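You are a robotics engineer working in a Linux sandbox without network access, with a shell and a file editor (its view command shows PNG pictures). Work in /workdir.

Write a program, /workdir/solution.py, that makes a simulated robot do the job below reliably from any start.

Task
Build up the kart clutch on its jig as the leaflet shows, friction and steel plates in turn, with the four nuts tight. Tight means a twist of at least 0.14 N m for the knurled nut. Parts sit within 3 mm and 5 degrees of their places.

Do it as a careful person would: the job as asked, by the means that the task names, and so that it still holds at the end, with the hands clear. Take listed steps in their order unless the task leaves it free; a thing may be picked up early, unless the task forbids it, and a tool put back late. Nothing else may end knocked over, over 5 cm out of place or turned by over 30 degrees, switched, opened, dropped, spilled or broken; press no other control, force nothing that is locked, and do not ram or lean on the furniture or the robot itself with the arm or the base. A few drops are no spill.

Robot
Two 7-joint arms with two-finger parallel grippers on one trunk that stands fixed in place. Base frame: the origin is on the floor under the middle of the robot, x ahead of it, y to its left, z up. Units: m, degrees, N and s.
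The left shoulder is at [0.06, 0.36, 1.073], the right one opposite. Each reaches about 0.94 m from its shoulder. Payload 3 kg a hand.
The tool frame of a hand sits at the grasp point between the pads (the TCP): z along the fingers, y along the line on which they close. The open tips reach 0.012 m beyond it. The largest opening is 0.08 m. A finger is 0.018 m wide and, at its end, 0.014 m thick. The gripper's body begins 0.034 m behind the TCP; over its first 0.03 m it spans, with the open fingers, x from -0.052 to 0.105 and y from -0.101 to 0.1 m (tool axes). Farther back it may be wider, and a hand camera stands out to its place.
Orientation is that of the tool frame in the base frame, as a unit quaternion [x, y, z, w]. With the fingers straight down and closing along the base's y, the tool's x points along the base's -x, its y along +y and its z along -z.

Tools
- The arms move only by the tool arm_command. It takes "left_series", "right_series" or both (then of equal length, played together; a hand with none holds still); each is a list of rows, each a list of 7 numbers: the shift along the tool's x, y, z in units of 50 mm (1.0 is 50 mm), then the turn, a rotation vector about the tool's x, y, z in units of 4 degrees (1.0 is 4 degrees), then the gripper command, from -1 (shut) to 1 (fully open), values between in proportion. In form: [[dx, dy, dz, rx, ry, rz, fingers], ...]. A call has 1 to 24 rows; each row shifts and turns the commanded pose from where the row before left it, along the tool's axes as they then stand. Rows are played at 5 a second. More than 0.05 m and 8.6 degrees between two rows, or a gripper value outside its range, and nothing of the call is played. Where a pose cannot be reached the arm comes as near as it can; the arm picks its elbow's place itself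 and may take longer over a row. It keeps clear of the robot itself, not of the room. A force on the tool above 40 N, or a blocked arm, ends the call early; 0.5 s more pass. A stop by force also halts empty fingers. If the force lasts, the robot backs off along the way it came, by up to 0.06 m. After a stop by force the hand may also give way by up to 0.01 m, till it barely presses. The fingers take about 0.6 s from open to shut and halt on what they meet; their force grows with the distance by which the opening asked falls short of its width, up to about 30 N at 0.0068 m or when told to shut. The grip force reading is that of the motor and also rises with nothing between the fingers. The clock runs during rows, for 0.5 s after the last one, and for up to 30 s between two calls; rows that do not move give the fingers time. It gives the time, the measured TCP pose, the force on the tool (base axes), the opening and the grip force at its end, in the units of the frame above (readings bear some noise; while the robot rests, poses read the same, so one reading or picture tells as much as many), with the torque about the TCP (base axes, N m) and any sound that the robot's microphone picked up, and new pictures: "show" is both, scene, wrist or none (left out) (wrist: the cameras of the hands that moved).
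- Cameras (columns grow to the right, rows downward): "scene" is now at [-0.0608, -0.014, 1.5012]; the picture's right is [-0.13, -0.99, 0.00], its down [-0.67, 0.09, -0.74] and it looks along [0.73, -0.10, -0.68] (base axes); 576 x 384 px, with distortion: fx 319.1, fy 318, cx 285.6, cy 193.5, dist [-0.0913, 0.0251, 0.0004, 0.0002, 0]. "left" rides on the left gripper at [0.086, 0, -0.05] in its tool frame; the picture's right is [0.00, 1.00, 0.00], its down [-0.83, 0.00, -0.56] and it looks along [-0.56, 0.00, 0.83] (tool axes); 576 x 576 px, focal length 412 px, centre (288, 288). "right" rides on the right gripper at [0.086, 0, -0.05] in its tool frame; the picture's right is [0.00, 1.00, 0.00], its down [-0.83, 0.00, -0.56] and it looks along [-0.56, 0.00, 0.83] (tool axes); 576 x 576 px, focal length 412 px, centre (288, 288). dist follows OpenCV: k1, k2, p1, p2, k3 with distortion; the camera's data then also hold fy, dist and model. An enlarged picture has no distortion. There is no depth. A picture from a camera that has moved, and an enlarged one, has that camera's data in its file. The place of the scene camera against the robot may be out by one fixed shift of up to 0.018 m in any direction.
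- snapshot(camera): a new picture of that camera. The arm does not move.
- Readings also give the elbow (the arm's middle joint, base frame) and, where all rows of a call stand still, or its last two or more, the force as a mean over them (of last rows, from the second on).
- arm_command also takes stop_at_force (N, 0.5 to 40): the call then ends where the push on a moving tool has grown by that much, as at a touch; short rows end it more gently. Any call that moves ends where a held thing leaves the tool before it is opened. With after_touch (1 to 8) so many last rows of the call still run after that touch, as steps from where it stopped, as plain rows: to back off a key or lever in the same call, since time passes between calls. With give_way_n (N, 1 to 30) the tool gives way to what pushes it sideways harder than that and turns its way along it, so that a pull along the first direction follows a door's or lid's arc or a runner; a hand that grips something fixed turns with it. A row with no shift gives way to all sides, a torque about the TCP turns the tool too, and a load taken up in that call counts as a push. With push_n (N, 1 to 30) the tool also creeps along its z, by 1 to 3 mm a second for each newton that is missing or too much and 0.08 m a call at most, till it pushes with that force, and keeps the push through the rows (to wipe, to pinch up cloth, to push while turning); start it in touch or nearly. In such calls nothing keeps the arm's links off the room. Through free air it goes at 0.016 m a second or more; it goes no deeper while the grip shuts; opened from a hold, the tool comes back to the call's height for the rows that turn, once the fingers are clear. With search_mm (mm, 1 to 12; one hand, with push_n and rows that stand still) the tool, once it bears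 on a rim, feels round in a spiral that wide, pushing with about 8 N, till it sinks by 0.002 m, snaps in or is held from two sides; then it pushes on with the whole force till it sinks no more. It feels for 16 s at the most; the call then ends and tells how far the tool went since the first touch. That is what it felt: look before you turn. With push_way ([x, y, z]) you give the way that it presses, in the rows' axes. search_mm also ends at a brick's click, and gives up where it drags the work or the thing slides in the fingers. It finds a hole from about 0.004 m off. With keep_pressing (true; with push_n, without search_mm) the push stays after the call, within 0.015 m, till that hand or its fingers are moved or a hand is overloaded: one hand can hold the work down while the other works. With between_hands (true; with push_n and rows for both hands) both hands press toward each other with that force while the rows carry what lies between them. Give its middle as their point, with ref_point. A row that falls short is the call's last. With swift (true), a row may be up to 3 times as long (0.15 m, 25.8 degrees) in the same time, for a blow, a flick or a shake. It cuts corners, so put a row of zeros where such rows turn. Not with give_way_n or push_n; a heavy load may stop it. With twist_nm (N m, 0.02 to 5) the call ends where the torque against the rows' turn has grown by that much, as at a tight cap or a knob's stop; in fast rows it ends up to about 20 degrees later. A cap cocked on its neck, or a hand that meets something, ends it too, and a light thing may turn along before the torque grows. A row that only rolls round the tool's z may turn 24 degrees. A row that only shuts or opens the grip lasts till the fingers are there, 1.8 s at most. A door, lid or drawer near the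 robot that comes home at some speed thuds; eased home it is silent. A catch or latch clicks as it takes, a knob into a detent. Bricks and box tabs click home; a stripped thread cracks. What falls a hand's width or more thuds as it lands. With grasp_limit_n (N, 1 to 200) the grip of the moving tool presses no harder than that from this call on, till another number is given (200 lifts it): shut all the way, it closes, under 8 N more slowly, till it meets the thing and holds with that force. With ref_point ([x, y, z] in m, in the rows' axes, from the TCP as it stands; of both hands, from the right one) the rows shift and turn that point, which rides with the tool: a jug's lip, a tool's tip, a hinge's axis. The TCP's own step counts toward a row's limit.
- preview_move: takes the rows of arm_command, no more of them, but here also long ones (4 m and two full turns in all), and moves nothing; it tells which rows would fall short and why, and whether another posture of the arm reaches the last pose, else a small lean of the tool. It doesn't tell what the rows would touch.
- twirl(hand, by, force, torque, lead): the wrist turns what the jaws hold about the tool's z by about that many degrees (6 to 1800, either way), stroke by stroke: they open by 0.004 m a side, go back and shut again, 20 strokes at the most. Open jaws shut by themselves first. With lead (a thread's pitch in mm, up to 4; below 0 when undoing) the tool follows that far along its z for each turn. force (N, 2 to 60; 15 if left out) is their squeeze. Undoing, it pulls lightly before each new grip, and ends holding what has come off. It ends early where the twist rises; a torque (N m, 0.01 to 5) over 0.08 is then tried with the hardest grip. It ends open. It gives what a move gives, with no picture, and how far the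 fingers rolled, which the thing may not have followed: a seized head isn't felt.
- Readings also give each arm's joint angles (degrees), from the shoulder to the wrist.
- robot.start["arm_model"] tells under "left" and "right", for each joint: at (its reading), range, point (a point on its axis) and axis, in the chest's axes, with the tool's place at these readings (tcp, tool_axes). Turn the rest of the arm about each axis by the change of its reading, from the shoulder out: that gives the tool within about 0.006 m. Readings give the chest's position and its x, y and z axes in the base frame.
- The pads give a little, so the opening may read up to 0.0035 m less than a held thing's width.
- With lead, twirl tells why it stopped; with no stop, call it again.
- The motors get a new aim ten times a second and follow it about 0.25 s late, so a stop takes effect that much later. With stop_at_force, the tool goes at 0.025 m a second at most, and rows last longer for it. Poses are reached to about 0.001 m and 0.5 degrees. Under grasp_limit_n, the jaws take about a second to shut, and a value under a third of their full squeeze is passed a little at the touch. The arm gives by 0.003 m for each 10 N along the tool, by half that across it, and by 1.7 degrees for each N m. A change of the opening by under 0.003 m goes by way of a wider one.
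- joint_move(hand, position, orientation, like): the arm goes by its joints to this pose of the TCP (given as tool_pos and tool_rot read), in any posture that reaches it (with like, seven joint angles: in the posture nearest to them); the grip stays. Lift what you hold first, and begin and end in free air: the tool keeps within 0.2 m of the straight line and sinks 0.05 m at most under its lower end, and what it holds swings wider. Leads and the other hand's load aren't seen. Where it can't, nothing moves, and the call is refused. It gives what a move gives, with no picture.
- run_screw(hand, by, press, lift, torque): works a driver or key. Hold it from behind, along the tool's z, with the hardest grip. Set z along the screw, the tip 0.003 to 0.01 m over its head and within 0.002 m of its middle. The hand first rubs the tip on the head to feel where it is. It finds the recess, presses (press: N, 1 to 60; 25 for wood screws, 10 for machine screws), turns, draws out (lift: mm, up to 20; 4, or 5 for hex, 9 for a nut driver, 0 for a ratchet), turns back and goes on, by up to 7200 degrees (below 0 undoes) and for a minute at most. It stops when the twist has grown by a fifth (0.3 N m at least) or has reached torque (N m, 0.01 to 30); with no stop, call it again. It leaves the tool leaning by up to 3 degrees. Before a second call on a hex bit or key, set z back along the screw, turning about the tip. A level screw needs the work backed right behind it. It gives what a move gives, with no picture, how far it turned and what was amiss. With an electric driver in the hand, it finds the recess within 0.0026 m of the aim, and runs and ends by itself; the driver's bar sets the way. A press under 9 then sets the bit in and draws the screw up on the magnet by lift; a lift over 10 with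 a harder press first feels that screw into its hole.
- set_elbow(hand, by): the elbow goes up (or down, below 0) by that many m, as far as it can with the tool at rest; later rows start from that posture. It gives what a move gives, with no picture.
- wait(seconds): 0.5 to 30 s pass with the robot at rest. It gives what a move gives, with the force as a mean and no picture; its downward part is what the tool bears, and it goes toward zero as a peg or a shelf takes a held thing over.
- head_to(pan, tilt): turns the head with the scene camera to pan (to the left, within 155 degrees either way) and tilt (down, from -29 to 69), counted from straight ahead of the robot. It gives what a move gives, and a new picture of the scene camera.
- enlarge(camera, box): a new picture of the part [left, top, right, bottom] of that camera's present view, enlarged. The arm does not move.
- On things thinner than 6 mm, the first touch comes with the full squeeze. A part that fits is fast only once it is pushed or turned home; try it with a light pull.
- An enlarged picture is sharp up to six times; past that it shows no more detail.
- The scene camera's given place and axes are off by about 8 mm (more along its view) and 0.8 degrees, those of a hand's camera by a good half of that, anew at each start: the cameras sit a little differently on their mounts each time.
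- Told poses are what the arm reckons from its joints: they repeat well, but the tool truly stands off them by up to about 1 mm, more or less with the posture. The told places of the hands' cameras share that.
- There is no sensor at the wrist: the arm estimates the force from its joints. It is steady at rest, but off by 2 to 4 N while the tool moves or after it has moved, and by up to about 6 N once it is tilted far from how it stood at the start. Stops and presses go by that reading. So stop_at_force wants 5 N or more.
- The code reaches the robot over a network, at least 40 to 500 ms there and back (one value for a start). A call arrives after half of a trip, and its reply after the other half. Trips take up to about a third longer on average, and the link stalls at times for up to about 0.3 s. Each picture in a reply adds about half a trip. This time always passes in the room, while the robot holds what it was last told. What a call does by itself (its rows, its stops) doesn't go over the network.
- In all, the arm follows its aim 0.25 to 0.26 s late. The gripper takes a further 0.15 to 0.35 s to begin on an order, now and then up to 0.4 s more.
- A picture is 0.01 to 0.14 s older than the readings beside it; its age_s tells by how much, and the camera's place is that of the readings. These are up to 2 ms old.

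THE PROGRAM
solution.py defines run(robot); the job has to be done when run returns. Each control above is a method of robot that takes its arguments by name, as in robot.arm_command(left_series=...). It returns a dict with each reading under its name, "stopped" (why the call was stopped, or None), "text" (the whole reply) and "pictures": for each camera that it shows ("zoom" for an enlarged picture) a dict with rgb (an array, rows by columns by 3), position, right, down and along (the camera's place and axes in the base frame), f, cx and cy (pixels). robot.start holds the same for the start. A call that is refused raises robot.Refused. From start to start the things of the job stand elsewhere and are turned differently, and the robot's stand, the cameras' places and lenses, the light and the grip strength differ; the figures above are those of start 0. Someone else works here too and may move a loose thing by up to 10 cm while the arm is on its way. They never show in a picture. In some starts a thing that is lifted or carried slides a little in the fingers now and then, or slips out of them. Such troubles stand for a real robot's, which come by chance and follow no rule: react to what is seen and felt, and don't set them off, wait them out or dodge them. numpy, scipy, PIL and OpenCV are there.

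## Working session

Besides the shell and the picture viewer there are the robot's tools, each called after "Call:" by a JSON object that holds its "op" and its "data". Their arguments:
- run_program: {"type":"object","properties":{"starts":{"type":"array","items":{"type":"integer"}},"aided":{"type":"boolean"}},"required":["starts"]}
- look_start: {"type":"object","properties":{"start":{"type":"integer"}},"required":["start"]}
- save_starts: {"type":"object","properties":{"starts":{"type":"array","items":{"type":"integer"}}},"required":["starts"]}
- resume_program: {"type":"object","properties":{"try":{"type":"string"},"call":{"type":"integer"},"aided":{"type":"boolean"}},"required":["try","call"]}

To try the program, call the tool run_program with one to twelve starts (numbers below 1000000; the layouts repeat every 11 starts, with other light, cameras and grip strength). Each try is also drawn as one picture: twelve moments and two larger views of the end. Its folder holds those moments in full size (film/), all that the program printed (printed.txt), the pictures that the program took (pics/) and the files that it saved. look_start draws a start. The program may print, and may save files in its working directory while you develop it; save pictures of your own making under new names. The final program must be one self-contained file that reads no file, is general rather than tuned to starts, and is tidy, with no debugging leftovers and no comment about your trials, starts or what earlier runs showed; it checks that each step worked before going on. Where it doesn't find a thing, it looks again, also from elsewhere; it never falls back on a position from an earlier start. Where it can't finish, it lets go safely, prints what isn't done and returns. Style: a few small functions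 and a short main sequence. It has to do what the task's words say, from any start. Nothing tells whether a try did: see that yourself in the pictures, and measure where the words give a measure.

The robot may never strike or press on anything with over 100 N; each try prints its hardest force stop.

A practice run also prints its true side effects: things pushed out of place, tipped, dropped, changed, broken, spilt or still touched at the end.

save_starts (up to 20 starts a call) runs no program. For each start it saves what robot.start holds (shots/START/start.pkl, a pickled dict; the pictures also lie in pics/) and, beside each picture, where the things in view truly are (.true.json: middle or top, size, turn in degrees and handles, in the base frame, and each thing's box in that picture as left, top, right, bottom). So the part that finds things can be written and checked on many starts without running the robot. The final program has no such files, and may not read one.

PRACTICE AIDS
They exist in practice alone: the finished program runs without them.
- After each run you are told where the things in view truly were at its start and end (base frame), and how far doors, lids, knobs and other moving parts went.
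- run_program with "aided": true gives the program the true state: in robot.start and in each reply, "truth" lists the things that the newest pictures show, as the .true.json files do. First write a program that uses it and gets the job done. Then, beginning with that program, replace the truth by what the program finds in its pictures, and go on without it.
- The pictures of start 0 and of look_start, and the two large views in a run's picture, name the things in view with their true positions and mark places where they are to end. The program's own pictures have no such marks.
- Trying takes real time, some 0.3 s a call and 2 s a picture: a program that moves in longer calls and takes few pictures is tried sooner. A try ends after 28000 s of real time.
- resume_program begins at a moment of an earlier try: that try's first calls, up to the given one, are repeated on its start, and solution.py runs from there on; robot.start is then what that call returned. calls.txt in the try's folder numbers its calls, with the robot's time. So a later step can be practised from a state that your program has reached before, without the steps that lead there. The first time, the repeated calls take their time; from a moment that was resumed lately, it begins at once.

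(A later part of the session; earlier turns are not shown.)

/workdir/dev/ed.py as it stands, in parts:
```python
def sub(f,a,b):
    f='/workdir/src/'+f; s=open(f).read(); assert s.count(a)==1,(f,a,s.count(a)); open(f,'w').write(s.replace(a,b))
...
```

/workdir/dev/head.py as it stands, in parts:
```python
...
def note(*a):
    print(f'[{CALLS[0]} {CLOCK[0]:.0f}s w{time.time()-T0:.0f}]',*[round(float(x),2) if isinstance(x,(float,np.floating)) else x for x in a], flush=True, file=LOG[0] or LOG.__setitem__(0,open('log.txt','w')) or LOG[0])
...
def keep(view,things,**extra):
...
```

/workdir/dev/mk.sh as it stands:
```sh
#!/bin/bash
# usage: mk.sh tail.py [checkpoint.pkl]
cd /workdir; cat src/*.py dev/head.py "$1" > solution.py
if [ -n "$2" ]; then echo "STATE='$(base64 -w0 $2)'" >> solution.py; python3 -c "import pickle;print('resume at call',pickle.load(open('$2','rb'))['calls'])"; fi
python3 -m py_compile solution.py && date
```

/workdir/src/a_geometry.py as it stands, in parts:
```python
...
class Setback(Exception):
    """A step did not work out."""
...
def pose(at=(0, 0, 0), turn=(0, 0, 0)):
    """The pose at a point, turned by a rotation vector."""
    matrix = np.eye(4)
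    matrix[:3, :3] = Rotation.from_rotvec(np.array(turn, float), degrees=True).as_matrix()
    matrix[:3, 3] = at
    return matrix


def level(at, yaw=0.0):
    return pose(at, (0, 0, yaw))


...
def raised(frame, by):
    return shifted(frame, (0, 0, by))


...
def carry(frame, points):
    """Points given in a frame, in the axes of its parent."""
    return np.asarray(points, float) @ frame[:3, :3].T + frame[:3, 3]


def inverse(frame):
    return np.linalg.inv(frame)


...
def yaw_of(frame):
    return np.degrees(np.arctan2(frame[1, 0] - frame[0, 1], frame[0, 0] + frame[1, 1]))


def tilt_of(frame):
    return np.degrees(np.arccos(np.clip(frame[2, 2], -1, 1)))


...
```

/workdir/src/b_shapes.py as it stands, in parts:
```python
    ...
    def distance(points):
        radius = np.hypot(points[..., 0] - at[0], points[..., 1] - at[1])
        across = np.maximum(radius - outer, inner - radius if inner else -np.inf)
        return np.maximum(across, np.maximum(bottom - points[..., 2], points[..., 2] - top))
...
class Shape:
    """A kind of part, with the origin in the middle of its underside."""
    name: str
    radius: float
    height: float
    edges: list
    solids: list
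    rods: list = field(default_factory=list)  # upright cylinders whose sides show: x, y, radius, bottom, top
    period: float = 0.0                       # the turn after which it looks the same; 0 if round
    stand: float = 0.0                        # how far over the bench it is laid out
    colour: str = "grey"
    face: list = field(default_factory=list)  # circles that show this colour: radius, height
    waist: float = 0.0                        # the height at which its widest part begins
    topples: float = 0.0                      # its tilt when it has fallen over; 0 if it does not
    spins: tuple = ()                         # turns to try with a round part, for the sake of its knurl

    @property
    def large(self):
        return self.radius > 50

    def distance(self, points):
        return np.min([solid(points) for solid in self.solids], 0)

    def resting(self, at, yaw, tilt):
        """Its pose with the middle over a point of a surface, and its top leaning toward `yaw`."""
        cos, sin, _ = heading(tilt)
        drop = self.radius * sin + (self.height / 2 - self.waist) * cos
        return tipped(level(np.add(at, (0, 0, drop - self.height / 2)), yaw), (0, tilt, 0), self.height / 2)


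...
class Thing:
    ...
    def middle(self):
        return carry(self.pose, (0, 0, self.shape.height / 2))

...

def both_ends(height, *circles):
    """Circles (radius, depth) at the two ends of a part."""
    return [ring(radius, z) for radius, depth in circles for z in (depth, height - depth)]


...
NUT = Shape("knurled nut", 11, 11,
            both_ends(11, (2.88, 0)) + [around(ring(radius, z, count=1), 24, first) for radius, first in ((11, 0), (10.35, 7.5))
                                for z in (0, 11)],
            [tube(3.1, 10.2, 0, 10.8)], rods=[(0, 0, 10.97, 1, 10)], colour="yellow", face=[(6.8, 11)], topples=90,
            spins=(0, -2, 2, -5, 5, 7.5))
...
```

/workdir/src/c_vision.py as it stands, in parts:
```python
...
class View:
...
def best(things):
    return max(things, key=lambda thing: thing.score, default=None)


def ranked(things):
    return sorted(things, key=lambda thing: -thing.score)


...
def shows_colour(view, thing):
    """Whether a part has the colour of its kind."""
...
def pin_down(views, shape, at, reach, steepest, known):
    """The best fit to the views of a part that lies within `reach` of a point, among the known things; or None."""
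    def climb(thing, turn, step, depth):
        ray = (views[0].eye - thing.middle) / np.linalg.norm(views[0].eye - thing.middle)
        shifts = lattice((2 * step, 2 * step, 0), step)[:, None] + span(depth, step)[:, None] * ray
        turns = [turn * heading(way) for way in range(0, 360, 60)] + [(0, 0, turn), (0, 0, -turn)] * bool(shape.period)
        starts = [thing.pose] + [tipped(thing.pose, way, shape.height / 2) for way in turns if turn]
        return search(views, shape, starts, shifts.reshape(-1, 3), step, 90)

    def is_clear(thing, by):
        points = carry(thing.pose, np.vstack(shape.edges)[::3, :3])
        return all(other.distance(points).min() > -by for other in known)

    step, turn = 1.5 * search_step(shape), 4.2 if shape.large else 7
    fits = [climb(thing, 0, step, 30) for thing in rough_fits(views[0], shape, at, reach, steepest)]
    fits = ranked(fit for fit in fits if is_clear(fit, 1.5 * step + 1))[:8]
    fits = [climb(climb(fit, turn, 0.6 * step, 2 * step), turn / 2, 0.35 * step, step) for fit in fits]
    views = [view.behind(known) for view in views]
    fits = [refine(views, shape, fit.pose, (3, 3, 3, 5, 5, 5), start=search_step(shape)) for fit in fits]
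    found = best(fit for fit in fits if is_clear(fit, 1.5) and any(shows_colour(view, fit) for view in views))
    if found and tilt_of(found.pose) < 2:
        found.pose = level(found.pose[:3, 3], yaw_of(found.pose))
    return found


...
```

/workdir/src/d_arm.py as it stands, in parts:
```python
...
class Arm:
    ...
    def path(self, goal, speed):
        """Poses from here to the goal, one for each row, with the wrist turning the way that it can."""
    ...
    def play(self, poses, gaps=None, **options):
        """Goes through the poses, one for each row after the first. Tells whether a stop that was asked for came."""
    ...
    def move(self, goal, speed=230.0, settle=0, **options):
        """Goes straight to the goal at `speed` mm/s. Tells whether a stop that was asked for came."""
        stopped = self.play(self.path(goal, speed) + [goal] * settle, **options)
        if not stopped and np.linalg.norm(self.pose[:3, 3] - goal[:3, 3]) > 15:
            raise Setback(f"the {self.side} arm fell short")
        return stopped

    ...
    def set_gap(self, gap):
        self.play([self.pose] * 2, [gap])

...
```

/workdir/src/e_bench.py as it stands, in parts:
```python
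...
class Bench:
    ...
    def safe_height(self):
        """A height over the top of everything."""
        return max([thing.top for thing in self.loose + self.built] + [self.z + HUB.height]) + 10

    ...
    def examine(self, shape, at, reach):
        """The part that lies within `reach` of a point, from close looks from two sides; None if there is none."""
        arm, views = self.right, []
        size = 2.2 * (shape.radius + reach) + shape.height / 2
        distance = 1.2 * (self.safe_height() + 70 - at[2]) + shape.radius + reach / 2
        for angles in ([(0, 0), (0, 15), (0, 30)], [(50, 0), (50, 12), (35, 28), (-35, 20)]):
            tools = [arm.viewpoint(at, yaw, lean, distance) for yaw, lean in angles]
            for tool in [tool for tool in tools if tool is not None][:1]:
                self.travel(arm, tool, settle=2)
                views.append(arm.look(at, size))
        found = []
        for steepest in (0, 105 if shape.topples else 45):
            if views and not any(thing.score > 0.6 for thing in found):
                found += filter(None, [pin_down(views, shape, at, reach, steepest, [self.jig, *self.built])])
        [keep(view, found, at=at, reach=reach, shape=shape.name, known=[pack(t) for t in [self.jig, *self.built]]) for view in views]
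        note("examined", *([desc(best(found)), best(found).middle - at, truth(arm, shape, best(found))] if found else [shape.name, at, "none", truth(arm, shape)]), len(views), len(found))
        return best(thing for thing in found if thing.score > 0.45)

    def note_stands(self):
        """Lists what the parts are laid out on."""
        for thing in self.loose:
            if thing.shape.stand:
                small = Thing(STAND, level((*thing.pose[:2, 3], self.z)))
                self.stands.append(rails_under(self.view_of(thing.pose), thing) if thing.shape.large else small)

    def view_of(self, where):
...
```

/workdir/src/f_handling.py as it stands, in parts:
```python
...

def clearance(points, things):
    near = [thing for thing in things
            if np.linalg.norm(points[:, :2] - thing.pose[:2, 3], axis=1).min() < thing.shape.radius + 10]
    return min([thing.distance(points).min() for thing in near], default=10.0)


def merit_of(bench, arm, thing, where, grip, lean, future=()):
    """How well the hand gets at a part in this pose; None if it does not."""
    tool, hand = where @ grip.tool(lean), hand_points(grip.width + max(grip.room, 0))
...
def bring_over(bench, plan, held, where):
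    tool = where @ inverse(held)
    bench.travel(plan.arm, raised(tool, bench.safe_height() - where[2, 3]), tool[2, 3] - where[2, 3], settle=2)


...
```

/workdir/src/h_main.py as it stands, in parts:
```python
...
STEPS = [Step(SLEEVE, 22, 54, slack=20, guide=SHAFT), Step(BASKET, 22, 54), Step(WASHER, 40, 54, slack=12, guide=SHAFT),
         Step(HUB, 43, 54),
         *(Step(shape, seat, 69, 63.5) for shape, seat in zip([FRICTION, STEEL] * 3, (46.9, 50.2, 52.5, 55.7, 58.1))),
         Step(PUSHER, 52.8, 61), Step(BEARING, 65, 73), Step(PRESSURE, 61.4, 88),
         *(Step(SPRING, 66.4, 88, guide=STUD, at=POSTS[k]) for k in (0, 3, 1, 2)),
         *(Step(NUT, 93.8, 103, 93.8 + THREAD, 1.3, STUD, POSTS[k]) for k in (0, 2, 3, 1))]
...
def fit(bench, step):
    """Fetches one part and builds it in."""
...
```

View /workdir/tmp/a.png

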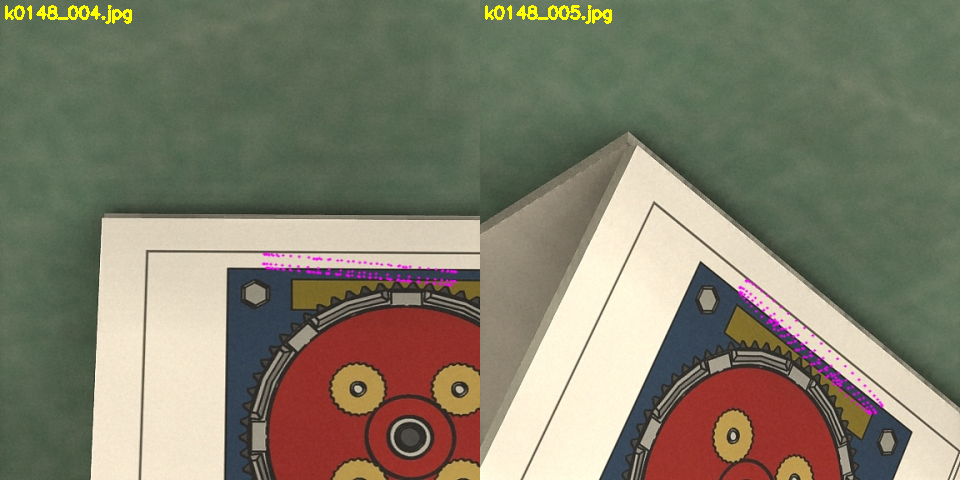

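```bash
cd /workdir && cat dev/ed.py && python3 - <<'E'
import sys; sys.path.insert(0,'dev')
from ed import *
sub('e_bench.py','''        return best(thing for thing in found if thing.score > 0.45)
''','''        return best(thing for thing in found if thing.score > 0.45)

    def could_rest(self, thing):
        """Whether a part could lie like this: as it was laid out, fallen over on the bench, or against something."""
        shape, lowest = thing.shape, 2 * thing.middle[2] - thing.top - self.z
        if -8 < lowest < shape.stand + 4 and (shape.topples or tilt_of(thing.pose) < 10):
            return True
        return clearance(thing.points, [self.jig, *self.built, *self.loose, *self.stands]) < 5
''')
sub('e_bench.py','''                found += filter(None, [pin_down(views, shape, at, reach, steepest, [self.jig, *self.built])])
''','''                fits = pin_down(views, shape, at, reach, steepest, [self.jig, *self.built])
                found += filter(self.could_rest, fits)
''')
sub('c_vision.py','''    """The best fit to the views of a part that lies within `reach` of a point, among the known things; or None."""''',
'''    """Fits to the views of a part that lies within `reach` of a point, among the known things."""''')
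sub('c_vision.py','''    def is_clear(thing, by):
        points = carry(thing.pose, np.vstack(shape.edges)[::3, :3])
        return all(other.distance(points).min() > -by for other in known)

''','')
sub('c_vision.py','''    fits = ranked(fit for fit in fits if is_clear(fit, 1.5 * step + 1))[:8]''','''    fits = ranked(fit for fit in fits if clearance(fit.points, known) > -1.5 * step - 1)[:8]''')
sub('c_vision.py','''    found = best(fit for fit in fits if is_clear(fit, 1.5) and any(shows_colour(view, fit) for view in views))
    if found and tilt_of(found.pose) < 2:
        found.pose = level(found.pose[:3, 3], yaw_of(found.pose))
    return found
''','''    fits = [fit for fit in fits if clearance(fit.points, known) > -1.5 and any(shows_colour(view, fit) for view in views)]
    return [replace(fit, pose=level(fit.pose[:3, 3], yaw_of(fit.pose))) if tilt_of(fit.pose) < 2 else fit for fit in fits]
''')
sub('b_shapes.py','''    @property
    def top(self):''','''    @property
    def points(self):
        return carry(self.pose, np.vstack(self.shape.edges)[::3, :3])

    @property
    def top(self):''')
sub('b_shapes.py','''def both_ends(''','''def clearance(points, things):
    """The least distance between the points and the things; below 0 if a point is inside one."""
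    near = [thing for thing in things
            if np.linalg.norm(points[:, :2] - thing.middle[:2], axis=1).min() < thing.shape.radius + 15]
    return min([thing.distance(points).min() for thing in near], default=10.0)


def both_ends(''')
sub('f_handling.py','''def clearance(points, things):
    near = [thing for thing in things
            if np.linalg.norm(points[:, :2] - thing.pose[:2, 3], axis=1).min() < thing.shape.radius + 10]
    return min([thing.distance(points).min() for thing in near], default=10.0)


''','')
sub('e_bench.py','''[keep(view, found, at=at''','''[keep(view, ranked(found)[:1], at=at''')
E
cat > dev/t_drop2.py <<'E'

DROPS={}
_lower=lower
def lower(bench, plan, held, entry, slack, guide):
    key=len(bench.built)
    if key in DROPS and plan.thing.shape is STEPS[key].shape:
        u=DROPS.pop(key); arm=plan.arm
        tool=plan.end@inverse(held); here=arm.pose
        up=bench.safe_height()-plan.start[2,3]; top=raised(tool,bench.safe_height()-plan.end[2,3])
        if u<0.3: arm.move(raised(here,up*u/0.3+3),150)
        elif u<0.8:
            arm.move(raised(here,up),150); p=arm.path(top,230); n=max(2,int(len(p)*(u-0.3)/0.5))
            arm.play(p[:n])
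        else:
            bring_over(bench,plan,held,plan.end); arm.move(raised(top,-(u-0.8)/0.2*max(top[2,3]-tool[2,3]-entry-3,0)),100)
        note('DROP',plan.thing.shape.name,u,(arm.pose@held)[:3,3])
        arm.set_gap(plan.grip.width+plan.grip.room); arm.move(arm.pose,settle=3)
        raise Setback('it was dropped for a test')
    return _lower(bench, plan, held, entry, slack, guide)
def screw_down(plan, axis, seat): pass
for s in STEPS:
    if s.shape is NUT: s.seat=s.release; s.release=0.0
ATTEMPTS=4
_run=run
def run(robot):
    rng=np.random.default_rng(int(robot.start['pictures']['scene']['rgb'].sum())+SEED)
    for k in range(20):
        if rng.random()<(0.25 if STEPS[k].shape.large else 0.55 if k<12 else 0.4): DROPS[k]=rng.random()
    note('drops',{k:round(v,2) for k,v in DROPS.items()})
    _run(robot)
SEED=2
E
cat dev/hunt2.py
```

```text
def sub(f,a,b):
    f='/workdir/src/'+f; s=open(f).read(); assert s.count(a)==1,(f,a,s.count(a)); open(f,'w').write(s.replace(a,b))
def between(f,a,b,new):
    f='/workdir/src/'+f; s=open(f).read(); i=s.index(a); j=s.index(b,i+1) if b else len(s); open(f,'w').write(s[:i]+new+s[j:])
exec(open('/workdir/dev/lib.py').read())
for s,a,b,z in [(12,425,427,77),(13,133,135,43),(19,185,189,64),(14,507,509,85),(16,341,343,20),(17,514,514,14)]:
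    (v0,th),(v1,_)=[kept(glob.glob(f'/workdir/runs/027_start{s}/k{c:04d}_*.pkl')[0]) for c in (a,b)]; shape=th[0].shape
    known=v0.blind[1:]; v0.blind=v0.blind[:1]; v1.blind=v1.blind[:1]
    t0=time.time()
    at,reach=((835,-170,740+z),60) if z>30 else ((*th[0].middle[:2],740+z),20)
    f=pin_down([v0,v1] if a!=b else [v0],shape,np.array(at),reach,105 if shape.topples else 45,known)
    print(s,f and desc(f),f and f.middle,round(time.time()-t0),flush=True)
    pickle.dump(pack(f),open(f'/workdir/tmp/stray{s}.pkl','wb'))
```

```bash
cd /workdir && dev/mk.sh dev/t_drop2.py && python3 -m pyflakes solution.py 2>&1 | head
```

```text
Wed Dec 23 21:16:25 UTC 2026
python3.13: No module named pyflakes
```

Call:
{"op": "run_program", "data": {"starts": [37,38,39,40,41,42,43,44,45,46], "aided": true}}

```text
start 37: the program ran to its end; ended at 791 s after 376 calls; force stops 0; side effects: none; picture: runs/031_start37/film.png
truly, at the start (base frame, m): bronze sleeve middle [0.727, -0.073, 0.749], turned -102.0 degrees; clutch basket middle [0.847, -0.317, 0.763], turned -107.0 degrees; thrust washer middle [0.72, -0.24, 0.75], turned -90.0 degrees; clutch hub middle [0.832, -0.515, 0.77], turned -59.0 degrees; friction plate middle [0.722, 0.057, 0.754], turned -81.0 degrees; steel plate middle [0.664, -0.374, 0.753], turned -87.0 degrees; friction plate middle [0.697, 0.215, 0.754], turned -81.0 degrees; steel plate middle [0.671, -0.534, 0.753], turned -87.0 degrees; friction plate middle [0.881, 0.205, 0.754], turned -91.0 degrees; pusher middle [0.735, -0.133, 0.758], turned -86.0 degrees; release bearing middle [0.713, -0.185, 0.744], turned -92.0 degrees; pressure plate middle [0.879, 0.045, 0.76], turned -91.0 degrees; clutch spring middle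 [0.677, -0.079, 0.754], turned -81.0 degrees; clutch spring middle [0.671, -0.152, 0.754], turned -67.0 degrees; clutch spring middle [0.651, -0.19, 0.754], turned -80.0 degrees; clutch spring middle [0.658, -0.253, 0.754], turned -82.0 degrees
truly, at the end (base frame, m): clutch basket middle [0.835, -0.17, 0.785], turned -134.0 degrees; clutch hub middle [0.835, -0.17, 0.813], turned 0.0 degrees; friction plate middle [0.836, -0.17, 0.789], turned -90.0 degrees; friction plate middle [0.836, -0.171, 0.794], turned -89.0 degrees; friction plate middle [0.835, -0.171, 0.8], turned -90.0 degrees; pusher middle [0.836, -0.17, 0.803], turned -74.0 degrees; release bearing middle [0.713, -0.188, 0.744], turned -91.0 degrees; pressure plate middle [0.879, 0.045, 0.76], turned -91.0 degrees; clutch spring middle [0.677, -0.079, 0.754], turned -81.0 degrees; clutch spring middle [0.671, -0.152, 0.754], turned -67.0 degrees; clutch spring middle [0.651, -0.19, 0.754], turned -80.0 degrees; clutch spring middle [0.658, -0.253, 0.754], turned -82.0 degrees; knurled nut middle [0.59, -0.048, 0.745], turned -98.0 degrees; knurled nut middle [0.611, -0.125, 0.745], turned -79.0 degrees; knurled nut middle [0.597, -0.179, 0.745], turned -91.0 degrees; knurled nut middle [0.601, -0.276, 0.745], turned -73.0 degrees
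Looking again, as the clutch basket is not where it was.
Looking again, as it was dropped for a test.
Looking again, as it was dropped for a test.
Looking again, as the fingers met something beside the release bearing.
Looking again, as the fingers met something beside the release bearing.
Looking again, as the fingers met something beside the release bearing.
Stopped, as the release bearing could not be built in. Not done: release bearing, pressure plate, clutch spring, clutch spring, clutch spring, clutch spring, knurled nut, knurled nut, knurled nut, knurled nut

start 38: the program ran to its end; ended at 519 s after 217 calls; force stops 0; side effects: none; picture: runs/031_start38/film.png
truly, at the start (base frame, m): bronze sleeve middle [0.708, -0.049, 0.749], turned -74.0 degrees; clutch basket middle [0.856, -0.36, 0.763], turned -64.0 degrees; thrust washer middle [0.727, -0.249, 0.75], turned -98.0 degrees; clutch hub middle [0.817, -0.551, 0.77], turned -112.0 degrees; friction plate middle [0.677, 0.073, 0.754], turned -92.0 degrees; steel plate middle [0.639, -0.39, 0.753], turned -90.0 degrees; friction plate middle [0.683, 0.233, 0.754], turned -92.0 degrees; steel plate middle [0.639, -0.55, 0.753], turned -90.0 degrees; friction plate middle [0.833, 0.134, 0.754], turned -80.0 degrees; pusher middle [0.716, -0.12, 0.758], turned -76.0 degrees; release bearing middle [0.739, -0.185, 0.744], turned -94.0 degrees; pressure plate middle [0.862, -0.023, 0.76], turned -80.0 degrees; clutch spring middle [0.652, -0.032, 0.754], turned -96.0 degrees; clutch spring middle [0.662, -0.12, 0.754], turned -91.0 degrees; clutch spring middle [0.752, -0.074, 0.754], turned -88.0 degrees; clutch spring middle [0.725, -0.372, 0.754], turned -116.0 degrees
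truly, at the end (base frame, m): bronze sleeve middle [0.835, -0.171, 0.771], turned -12.0 degrees; clutch basket middle [0.834, -0.171, 0.785], turned -46.0 degrees; thrust washer middle [0.738, -0.225, 0.748], turned -88.0 degrees; clutch hub middle [0.817, -0.551, 0.77], turned -112.0 degrees; friction plate middle [0.677, 0.073, 0.754], turned -92.0 degrees; steel plate middle [0.639, -0.39, 0.753], turned -90.0 degrees; friction plate middle [0.683, 0.233, 0.754], turned -92.0 degrees; steel plate middle [0.639, -0.55, 0.753], turned -90.0 degrees; friction plate middle [0.833, 0.134, 0.754], turned -80.0 degrees; pusher middle [0.716, -0.12, 0.758], turned -76.0 degrees; release bearing middle [0.635, -0.191, 0.744], turned -94.0 degrees; pressure plate middle [0.862, -0.023, 0.76], turned -80.0 degrees; clutch spring middle [0.652, -0.032, 0.754], turned -96.0 degrees; clutch spring middle [0.662, -0.12, 0.754], turned -91.0 degrees; clutch spring middle [0.752, -0.074, 0.754], turned -88.0 degrees; clutch spring middle [0.725, -0.372, 0.754], turned -116.0 degrees
Looking again, as it was dropped for a test.
Looking again, as it was dropped for a test.
Looking again, as the fingers met something beside the thrust washer.
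Looking again, as the fingers met something beside the thrust washer.
Looking again, as the fingers met something beside the thrust washer.
Stopped, as the thrust washer could not be built in. Not done: thrust washer, clutch hub, friction plate, steel plate, friction plate, steel plate, friction plate, pusher, release bearing, pressure plate, clutch spring, clutch spring, clutch spring, clutch spring, knurled nut, knurled nut, knurled nut, knurled nut

start 39: the program ran to its end; ended at 1308 s after 598 calls; force stops 0; side effects: none; picture: runs/031_start39/film.png
truly, at the start (base frame, m): bronze sleeve middle [0.749, -0.043, 0.749], turned -124.0 degrees; clutch basket middle [0.863, -0.356, 0.763], turned -72.0 degrees; thrust washer middle [0.735, -0.31, 0.75], turned -95.0 degrees; clutch hub middle [0.839, -0.536, 0.77], turned -98.0 degrees; friction plate middle [0.644, 0.044, 0.754], turned -94.0 degrees; steel plate middle [0.637, -0.358, 0.753], turned -89.0 degrees; friction plate middle [0.655, 0.204, 0.754], turned -94.0 degrees; steel plate middle [0.64, -0.518, 0.753], turned -89.0 degrees; friction plate middle [0.843, 0.176, 0.754], turned -90.0 degrees; pusher middle [0.725, -0.129, 0.758], turned -87.0 degrees; release bearing middle [0.728, -0.238, 0.744], turned -103.0 degrees; pressure plate middle [0.842, 0.016, 0.76], turned -90.0 degrees; clutch spring middle [0.681, -0.088, 0.754], turned -85.0 degrees; clutch spring middle [0.68, -0.133, 0.754], turned -58.0 degrees; clutch spring middle [0.781, -0.092, 0.754], turned -74.0 degrees; clutch spring middle [0.675, -0.247, 0.754], turned -113.0 degrees
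truly, at the end (base frame, m): bronze sleeve middle [0.835, -0.171, 0.771], turned -139.0 degrees; clutch basket middle [0.835, -0.171, 0.785], turned -45.0 degrees; clutch hub middle [0.835, -0.17, 0.813], turned 0.0 degrees; friction plate middle [0.835, -0.171, 0.789], turned -89.0 degrees; friction plate middle [0.835, -0.171, 0.794], turned -134.0 degrees; friction plate middle [0.835, -0.171, 0.8], turned -90.0 degrees; pusher middle [0.835, -0.17, 0.803], turned -101.0 degrees; release bearing middle [0.835, -0.17, 0.809], turned -118.0 degrees; pressure plate middle [0.835, -0.171, 0.809], turned -90.0 degrees; clutch spring middle [0.815, -0.151, 0.82], turned -84.0 degrees; clutch spring middle [0.854, -0.19, 0.82], turned -29.0 degrees; clutch spring middle [0.816, -0.19, 0.82], turned -29.0 degrees; clutch spring middle [0.854, -0.151, 0.82], turned -83.0 degrees; knurled nut middle [0.815, -0.19, 0.845], turned -105.0 degrees; knurled nut middle [0.854, -0.19, 0.845], turned -105.0 degrees; knurled nut middle [0.854, -0.151, 0.845], turned -121.0 degrees
Looking again, as it was dropped for a test.
Looking again, as it was dropped for a test.
Looking again, as the fingers missed the friction plate.
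Looking again, as it was dropped for a test.
Looking again, as it was dropped for a test.
The clutch is built up and its four nuts are tight.

start 40: the program ran to its end; ended at 1243 s after 519 calls; force stops 0; side effects: none; picture: runs/031_start40/film.png
truly, at the start (base frame, m): bronze sleeve middle [0.747, -0.079, 0.749], turned -84.0 degrees; clutch basket middle [0.889, -0.363, 0.763], turned -103.0 degrees; thrust washer middle [0.72, -0.292, 0.75], turned -113.0 degrees; clutch hub middle [0.878, -0.526, 0.77], turned -112.0 degrees; friction plate middle [0.656, 0.051, 0.754], turned -95.0 degrees; steel plate middle [0.66, -0.415, 0.753], turned -67.0 degrees; friction plate middle [0.669, 0.211, 0.754], turned -95.0 degrees; steel plate middle [0.722, -0.563, 0.753], turned -67.0 degrees; friction plate middle [0.827, 0.142, 0.754], turned -84.0 degrees; pusher middle [0.724, -0.141, 0.758], turned -94.0 degrees; release bearing middle [0.747, -0.194, 0.744], turned -57.0 degrees; pressure plate middle [0.844, -0.017, 0.76], turned -84.0 degrees; clutch spring middle [0.679, -0.07, 0.754], turned -75.0 degrees; clutch spring middle [0.675, -0.13, 0.754], turned -70.0 degrees; clutch spring middle [0.663, -0.2, 0.754], turned -89.0 degrees; clutch spring middle [0.667, -0.271, 0.754], turned -109.0 degrees
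truly, at the end (base frame, m): bronze sleeve middle [0.835, -0.17, 0.771], turned -67.0 degrees; clutch basket middle [0.835, -0.17, 0.785], turned -45.0 degrees; clutch hub middle [0.835, -0.171, 0.813], turned -90.0 degrees; friction plate middle [0.835, -0.17, 0.788], turned -45.0 degrees; friction plate middle [0.834, -0.17, 0.794], turned -90.0 degrees; friction plate middle [0.835, -0.17, 0.799], turned -90.0 degrees; pusher middle [0.753, -0.122, 0.749], turned 38.0 degrees; release bearing middle [0.695, -0.23, 0.744], turned -57.0 degrees; pressure plate middle [0.844, -0.017, 0.76], turned -84.0 degrees; clutch spring middle [0.679, -0.07, 0.754], turned -75.0 degrees; clutch spring middle [0.675, -0.13, 0.754], turned -70.0 degrees; clutch spring middle [0.663, -0.2, 0.754], turned -89.0 degrees; clutch spring middle [0.667, -0.271, 0.754], turned -109.0 degrees; knurled nut middle [0.631, -0.078, 0.745], turned -86.0 degrees; knurled nut middle [0.604, -0.132, 0.745], turned -82.0 degrees; knurled nut middle [0.612, -0.204, 0.745], turned -98.0 degrees
Looking again, as it was dropped for a test.
Looking again, as it was dropped for a test.
Looking again, as it was dropped for a test.
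Looking again, as it was dropped for a test.
Looking again, as it was dropped for a test.
Looking again, as the pusher is out of reach.
Looking again, as the pusher is out of reach.
Looking again, as the pusher is out of reach.
Stopped, as the pusher could not be built in. Not done: pusher, release bearing, pressure plate, clutch spring, clutch spring, clutch spring, clutch spring, knurled nut, knurled nut, knurled nut, knurled nut

start 41: the program ran to its end; ended at 1494 s after 526 calls; force stops 0; side effects: none; picture: runs/031_start41/film.png
truly, at the start (base frame, m): bronze sleeve middle [0.722, -0.087, 0.749], turned -82.0 degrees; clutch basket middle [0.836, -0.336, 0.763], turned -108.0 degrees; thrust washer middle [0.718, -0.249, 0.75], turned -95.0 degrees; clutch hub middle [0.832, -0.507, 0.77], turned -64.0 degrees; friction plate middle [0.665, 0.014, 0.754], turned -87.0 degrees; steel plate middle [0.677, -0.424, 0.753], turned -90.0 degrees; friction plate middle [0.657, 0.174, 0.754], turned -87.0 degrees; steel plate middle [0.677, -0.584, 0.753], turned -90.0 degrees; friction plate middle [0.828, 0.167, 0.754], turned -92.0 degrees; pusher middle [0.735, -0.135, 0.758], turned -85.0 degrees; release bearing middle [0.709, -0.183, 0.744], turned -87.0 degrees; pressure plate middle [0.822, 0.007, 0.76], turned -92.0 degrees; clutch spring middle [0.672, -0.107, 0.754], turned -93.0 degrees; clutch spring middle [0.661, -0.149, 0.754], turned -90.0 degrees; clutch spring middle [0.671, -0.208, 0.754], turned -94.0 degrees; clutch spring middle [0.701, -0.308, 0.754], turned -104.0 degrees
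truly, at the end (base frame, m): bronze sleeve middle [0.835, -0.17, 0.771], turned -143.0 degrees; clutch basket middle [0.835, -0.169, 0.785], turned -92.0 degrees; clutch hub middle [0.835, -0.17, 0.813], turned 0.0 degrees; friction plate middle [0.835, -0.169, 0.789], turned -91.0 degrees; steel plate middle [0.836, -0.17, 0.791], turned -90.0 degrees; friction plate middle [0.835, -0.169, 0.794], turned -91.0 degrees; steel plate middle [0.835, -0.17, 0.797], turned -90.0 degrees; friction plate middle [0.835, -0.169, 0.8], turned -92.0 degrees; pusher middle [0.813, -0.171, 0.797], turned -153.0 degrees; release bearing middle [0.709, -0.183, 0.744], turned -87.0 degrees; pressure plate middle [0.822, 0.007, 0.76], turned -92.0 degrees; clutch spring middle [0.672, -0.107, 0.754], turned -93.0 degrees; clutch spring middle [0.661, -0.149, 0.754], turned -90.0 degrees; clutch spring middle [0.671, -0.208, 0.754], turned -94.0 degrees; clutch spring middle [0.701, -0.308, 0.754], turned -104.0 degrees; knurled nut middle [0.601, -0.096, 0.745], turned -75.0 degrees
Looking again, as it was dropped for a test.
Looking again, as it was dropped for a test.
Looking again, as it was dropped for a test.
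Looking again, as it was dropped for a test.
Looking again, as the pusher is out of reach.
Looking again, as the pusher is out of reach.
Looking again, as the pusher is out of reach.
Stopped, as the pusher could not be built in. Not done: pusher, release bearing, pressure plate, clutch spring, clutch spring, clutch spring, clutch spring, knurled nut, knurled nut, knurled nut, knurled nut

start 42: the program ran to its end; ended at 1418 s after 537 calls; force stops 0; side effects: none; picture: runs/031_start42/film.png
truly, at the start (base frame, m): bronze sleeve middle [0.755, -0.089, 0.749], turned -96.0 degrees; clutch basket middle [0.811, -0.394, 0.763], turned -86.0 degrees; thrust washer middle [0.724, -0.259, 0.75], turned -87.0 degrees; clutch hub middle [0.819, -0.534, 0.77], turned -91.0 degrees; friction plate middle [0.67, 0.019, 0.754], turned -88.0 degrees; steel plate middle [0.651, -0.384, 0.753], turned -93.0 degrees; friction plate middle [0.665, 0.179, 0.754], turned -88.0 degrees; steel plate middle [0.643, -0.544, 0.753], turned -93.0 degrees; friction plate middle [0.826, 0.167, 0.754], turned -78.0 degrees; pusher middle [0.725, -0.142, 0.758], turned -90.0 degrees; release bearing middle [0.751, -0.192, 0.744], turned -92.0 degrees; pressure plate middle [0.861, 0.01, 0.76], turned -78.0 degrees; clutch spring middle [0.653, -0.101, 0.754], turned -113.0 degrees; clutch spring middle [0.791, -0.267, 0.754], turned -100.0 degrees; clutch spring middle [0.671, -0.168, 0.754], turned -110.0 degrees; clutch spring middle [0.651, -0.27, 0.754], turned -82.0 degrees
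truly, at the end (base frame, m): bronze sleeve middle [0.835, -0.171, 0.771], turned -51.0 degrees; clutch basket middle [0.835, -0.171, 0.785], turned -90.0 degrees; clutch hub middle [0.835, -0.17, 0.813], turned 0.0 degrees; friction plate middle [0.835, -0.17, 0.789], turned -90.0 degrees; friction plate middle [0.835, -0.171, 0.794], turned -90.0 degrees; steel plate middle [0.835, -0.171, 0.797], turned -90.0 degrees; friction plate middle [0.835, -0.171, 0.8], turned -90.0 degrees; pusher middle [0.812, -0.171, 0.797], turned -119.0 degrees; release bearing middle [0.634, -0.19, 0.744], turned -77.0 degrees; pressure plate middle [0.861, 0.01, 0.76], turned -78.0 degrees; clutch spring middle [0.653, -0.101, 0.754], turned -113.0 degrees; clutch spring middle [0.791, -0.267, 0.754], turned -100.0 degrees; clutch spring middle [0.671, -0.168, 0.754], turned -110.0 degrees; clutch spring middle [0.651, -0.27, 0.754], turned -82.0 degrees; knurled nut middle [0.611, -0.089, 0.745], turned -91.0 degrees; knurled nut middle [0.668, -0.228, 0.745], turned -120.0 degrees
Looking again, as it was dropped for a test.
Looking again, as the clutch hub did not go into its place.
Looking again, as it was dropped for a test.
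Stopped, as no pusher was found. Not done: pusher, release bearing, pressure plate, clutch spring, clutch spring, clutch spring, clutch spring, knurled nut, knurled nut, knurled nut, knurled nut

start 43: the program ran to its end; ended at 1155 s after 431 calls; force stops 0; side effects: none; picture: runs/031_start43/film.png
truly, at the start (base frame, m): bronze sleeve middle [0.754, -0.092, 0.749], turned -107.0 degrees; clutch basket middle [0.856, -0.385, 0.763], turned -89.0 degrees; thrust washer middle [0.72, -0.24, 0.75], turned -90.0 degrees; clutch hub middle [0.881, -0.56, 0.77], turned -92.0 degrees; friction plate middle [0.658, 0.022, 0.754], turned -91.0 degrees; steel plate middle [0.646, -0.351, 0.753], turned -79.0 degrees; friction plate middle [0.659, 0.182, 0.754], turned -91.0 degrees; steel plate middle [0.675, -0.508, 0.753], turned -79.0 degrees; friction plate middle [0.826, 0.158, 0.754], turned -92.0 degrees; pusher middle [0.721, -0.141, 0.758], turned -93.0 degrees; release bearing middle [0.725, -0.188, 0.744], turned -90.0 degrees; pressure plate middle [0.821, -0.002, 0.76], turned -92.0 degrees; clutch spring middle [0.697, -0.097, 0.754], turned -112.0 degrees; clutch spring middle [0.676, -0.155, 0.754], turned -103.0 degrees; clutch spring middle [0.782, -0.295, 0.754], turned -66.0 degrees; clutch spring middle [0.669, -0.235, 0.754], turned -80.0 degrees
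truly, at the end (base frame, m): clutch basket middle [0.835, -0.17, 0.785], turned -45.0 degrees; clutch hub middle [0.835, -0.17, 0.813], turned 90.0 degrees; friction plate middle [0.835, -0.17, 0.789], turned -45.0 degrees; steel plate middle [0.78, -0.251, 0.777], turned -73.0 degrees; friction plate middle [0.659, 0.182, 0.754], turned -91.0 degrees; steel plate middle [0.675, -0.508, 0.753], turned -79.0 degrees; friction plate middle [0.826, 0.158, 0.754], turned -92.0 degrees; release bearing middle [0.655, -0.19, 0.744], turned -90.0 degrees; pressure plate middle [0.821, -0.002, 0.76], turned -92.0 degrees; clutch spring middle [0.697, -0.097, 0.754], turned -112.0 degrees; clutch spring middle [0.78, -0.303, 0.754], turned -63.0 degrees; clutch spring middle [0.669, -0.235, 0.754], turned -80.0 degrees; knurled nut middle [0.613, -0.105, 0.745], turned -81.0 degrees; knurled nut middle [0.632, -0.147, 0.745], turned -82.0 degrees; knurled nut middle [0.588, -0.176, 0.745], turned -90.0 degrees; knurled nut middle [0.624, -0.226, 0.745], turned -66.0 degrees
Looking again, as it was dropped for a test.
Looking again, as it was dropped for a test.
Looking again, as it was dropped for a test.
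Looking again, as it was dropped for a test.
Looking again, as the steel plate is not where it was.
Looking again, as the steel plate is not where it was.
Looking again, as the steel plate is not where it was.
Stopped, as the steel plate could not be built in. Not done: steel plate, friction plate, steel plate, friction plate, pusher, release bearing, pressure plate, clutch spring, clutch spring, clutch spring, clutch spring, knurled nut, knurled nut, knurled nut, knurled nut

start 44: the program ran to its end; ended at 1447 s after 543 calls; force stops 0; side effects: none; picture: runs/031_start44/film.png
truly, at the start (base frame, m): bronze sleeve middle [0.738, -0.082, 0.749], turned -93.0 degrees; clutch basket middle [0.856, -0.331, 0.763], turned -112.0 degrees; thrust washer middle [0.723, -0.243, 0.75], turned -93.0 degrees; clutch hub middle [0.95, -0.494, 0.77], turned -79.0 degrees; friction plate middle [0.659, 0.035, 0.754], turned -95.0 degrees; steel plate middle [0.688, -0.361, 0.753], turned -80.0 degrees; friction plate middle [0.672, 0.195, 0.754], turned -95.0 degrees; steel plate middle [0.715, -0.519, 0.753], turned -80.0 degrees; friction plate middle [0.83, 0.15, 0.754], turned -79.0 degrees; pusher middle [0.724, -0.129, 0.758], turned -91.0 degrees; release bearing middle [0.717, -0.178, 0.744], turned -101.0 degrees; pressure plate middle [0.862, -0.007, 0.76], turned -79.0 degrees; clutch spring middle [0.667, -0.059, 0.754], turned -96.0 degrees; clutch spring middle [0.68, -0.131, 0.754], turned -96.0 degrees; clutch spring middle [0.655, -0.199, 0.754], turned -80.0 degrees; clutch spring middle [0.656, -0.252, 0.754], turned -100.0 degrees
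truly, at the end (base frame, m): bronze sleeve middle [0.835, -0.17, 0.771], turned -168.0 degrees; clutch basket middle [0.836, -0.17, 0.785], turned -90.0 degrees; clutch hub middle [0.835, -0.171, 0.813], turned 0.0 degrees; friction plate middle [0.836, -0.171, 0.789], turned -90.0 degrees; steel plate middle [0.835, -0.17, 0.791], turned -90.0 degrees; friction plate middle [0.836, -0.17, 0.794], turned -90.0 degrees; steel plate middle [0.836, -0.17, 0.797], turned -90.0 degrees; friction plate middle [0.836, -0.17, 0.8], turned -89.0 degrees; pusher middle [0.838, -0.192, 0.797], turned 86.0 degrees; release bearing middle [0.717, -0.178, 0.744], turned -101.0 degrees; pressure plate middle [0.862, -0.007, 0.76], turned -79.0 degrees; clutch spring middle [0.667, -0.059, 0.754], turned -96.0 degrees; clutch spring middle [0.68, -0.131, 0.754], turned -96.0 degrees; clutch spring middle [0.655, -0.199, 0.754], turned -80.0 degrees; clutch spring middle [0.656, -0.252, 0.754], turned -100.0 degrees; knurled nut middle [0.592, -0.105, 0.745], turned -85.0 degrees
Looking again, as it was dropped for a test.
Looking again, as it was dropped for a test.
Looking again, as it was dropped for a test.
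Looking again, as the pusher is out of reach.
Looking again, as the pusher is out of reach.
Looking again, as the pusher is out of reach.
Stopped, as the pusher could not be built in. Not done: pusher, release bearing, pressure plate, clutch spring, clutch spring, clutch spring, clutch spring, knurled nut, knurled nut, knurled nut, knurled nut

start 45: the program ran to its end; ended at 2339 s after 964 calls; force stops 0; side effects: none; picture: runs/031_start45/film.png
truly, at the start (base frame, m): bronze sleeve middle [0.756, -0.087, 0.749], turned -73.0 degrees; clutch basket middle [0.87, -0.35, 0.763], turned -84.0 degrees; thrust washer middle [0.732, -0.291, 0.75], turned -90.0 degrees; clutch hub middle [0.865, -0.579, 0.77], turned -93.0 degrees; friction plate middle [0.689, 0.057, 0.754], turned -77.0 degrees; steel plate middle [0.683, -0.403, 0.753], turned -82.0 degrees; friction plate middle [0.654, 0.213, 0.754], turned -77.0 degrees; steel plate middle [0.706, -0.562, 0.753], turned -82.0 degrees; friction plate middle [0.845, 0.188, 0.754], turned -88.0 degrees; pusher middle [0.723, -0.135, 0.758], turned -90.0 degrees; release bearing middle [0.743, -0.225, 0.744], turned -67.0 degrees; pressure plate middle [0.851, 0.028, 0.76], turned -88.0 degrees; clutch spring middle [0.724, -0.042, 0.754], turned -66.0 degrees; clutch spring middle [0.67, -0.117, 0.754], turned -107.0 degrees; clutch spring middle [0.71, -0.086, 0.754], turned -81.0 degrees; clutch spring middle [0.651, -0.158, 0.754], turned -99.0 degrees
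truly, at the end (base frame, m): clutch basket middle [0.836, -0.17, 0.785], turned -46.0 degrees; clutch hub middle [0.835, -0.171, 0.813], turned -90.0 degrees; friction plate middle [0.836, -0.17, 0.789], turned -91.0 degrees; steel plate middle [0.835, -0.17, 0.797], turned 0.0 degrees; friction plate middle [0.835, -0.17, 0.794], turned -91.0 degrees; friction plate middle [0.836, -0.17, 0.8], turned -91.0 degrees; pusher middle [0.835, -0.17, 0.803], turned -106.0 degrees; release bearing middle [0.835, -0.17, 0.809], turned -81.0 degrees; pressure plate middle [0.834, -0.171, 0.809], turned -90.0 degrees; clutch spring middle [0.816, -0.151, 0.82], turned 109.0 degrees; clutch spring middle [0.854, -0.151, 0.82], turned -94.0 degrees; clutch spring middle [0.855, -0.19, 0.82], turned -22.0 degrees; clutch spring middle [0.816, -0.189, 0.82], turned 32.0 degrees; knurled nut middle [0.815, -0.19, 0.845], turned -133.0 degrees; knurled nut middle [0.854, -0.19, 0.845], turned -47.0 degrees; knurled nut middle [0.854, -0.151, 0.845], turned 136.0 degrees
Looking again, as it was dropped for a test.
Looking again, as it was dropped for a test.
Looking again, as it was dropped for a test.
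Looking again, as it was dropped for a test.
Looking again, as it was dropped for a test.
Looking again, as it was dropped for a test.
Looking again, as the right arm was stopped in row 8 (right hand): the held thing left the tool; the commanded pose is now the measured one.
Looking again, as it was dropped for a test.
Looking again, as it was dropped for a test.
Looking again, as it was dropped for a test.
Looking again, as it was dropped for a test.
Looking again, as it was dropped for a test.
Looking again, as it was dropped for a test.
The clutch is built up and its four nuts are tight.

start 46: the program ran to its end; ended at 1034 s after 458 calls; force stops 0; side effects: none; picture: runs/031_start46/film.png
truly, at the start (base frame, m): bronze sleeve middle [0.731, -0.071, 0.749], turned -73.0 degrees; clutch basket middle [0.853, -0.342, 0.763], turned -108.0 degrees; thrust washer middle [0.72, -0.24, 0.75], turned -90.0 degrees; clutch hub middle [0.913, -0.534, 0.77], turned -54.0 degrees; friction plate middle [0.652, 0.037, 0.754], turned -96.0 degrees; steel plate middle [0.662, -0.356, 0.753], turned -83.0 degrees; friction plate middle [0.669, 0.196, 0.754], turned -96.0 degrees; steel plate middle [0.681, -0.515, 0.753], turned -83.0 degrees; friction plate middle [0.839, 0.177, 0.754], turned -83.0 degrees; pusher middle [0.713, -0.122, 0.758], turned -90.0 degrees; release bearing middle [0.71, -0.176, 0.744], turned -81.0 degrees; pressure plate middle [0.859, 0.019, 0.76], turned -83.0 degrees; clutch spring middle [0.672, -0.08, 0.754], turned -95.0 degrees; clutch spring middle [0.746, -0.014, 0.754], turned -94.0 degrees; clutch spring middle [0.657, -0.187, 0.754], turned -82.0 degrees; clutch spring middle [0.749, -0.173,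 0.754], turned -80.0 degrees
truly, at the end (base frame, m): bronze sleeve middle [0.835, -0.17, 0.771], turned -89.0 degrees; clutch basket middle [0.835, -0.17, 0.785], turned -90.0 degrees; clutch hub middle [0.835, -0.17, 0.813], turned -180.0 degrees; friction plate middle [0.836, -0.17, 0.789], turned -90.0 degrees; friction plate middle [0.835, -0.17, 0.794], turned -135.0 degrees; friction plate middle [0.835, -0.17, 0.8], turned -91.0 degrees; pusher middle [0.752, -0.188, 0.75], turned -65.0 degrees; release bearing middle [0.71, -0.176, 0.744], turned -81.0 degrees; pressure plate middle [0.859, 0.019, 0.76], turned -83.0 degrees; clutch spring middle [0.672, -0.08, 0.754], turned -95.0 degrees; clutch spring middle [0.746, -0.014, 0.754], turned -94.0 degrees; clutch spring middle [0.657, -0.187, 0.754], turned -82.0 degrees; clutch spring middle [0.675, -0.15, 0.754], turned -80.0 degrees; knurled nut middle [0.634, -0.094, 0.745], turned -89.0 degrees; knurled nut middle [0.596, -0.156, 0.745], turned -86.0 degrees; knurled nut middle [0.618, -0.212, 0.745], turned -96.0 degrees
Looking again, as it was dropped for a test.
Looking again, as the fingers missed the friction plate.
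Looking again, as it was dropped for a test.
Looking again, as the pusher is out of reach.
Looking again, as the pusher is out of reach.
Looking again, as the pusher is out of reach.
Stopped, as the pusher could not be built in. Not done: pusher, release bearing, pressure plate, clutch spring, clutch spring, clutch spring, clutch spring, knurled nut, knurled nut, knurled nut, knurled nut
```

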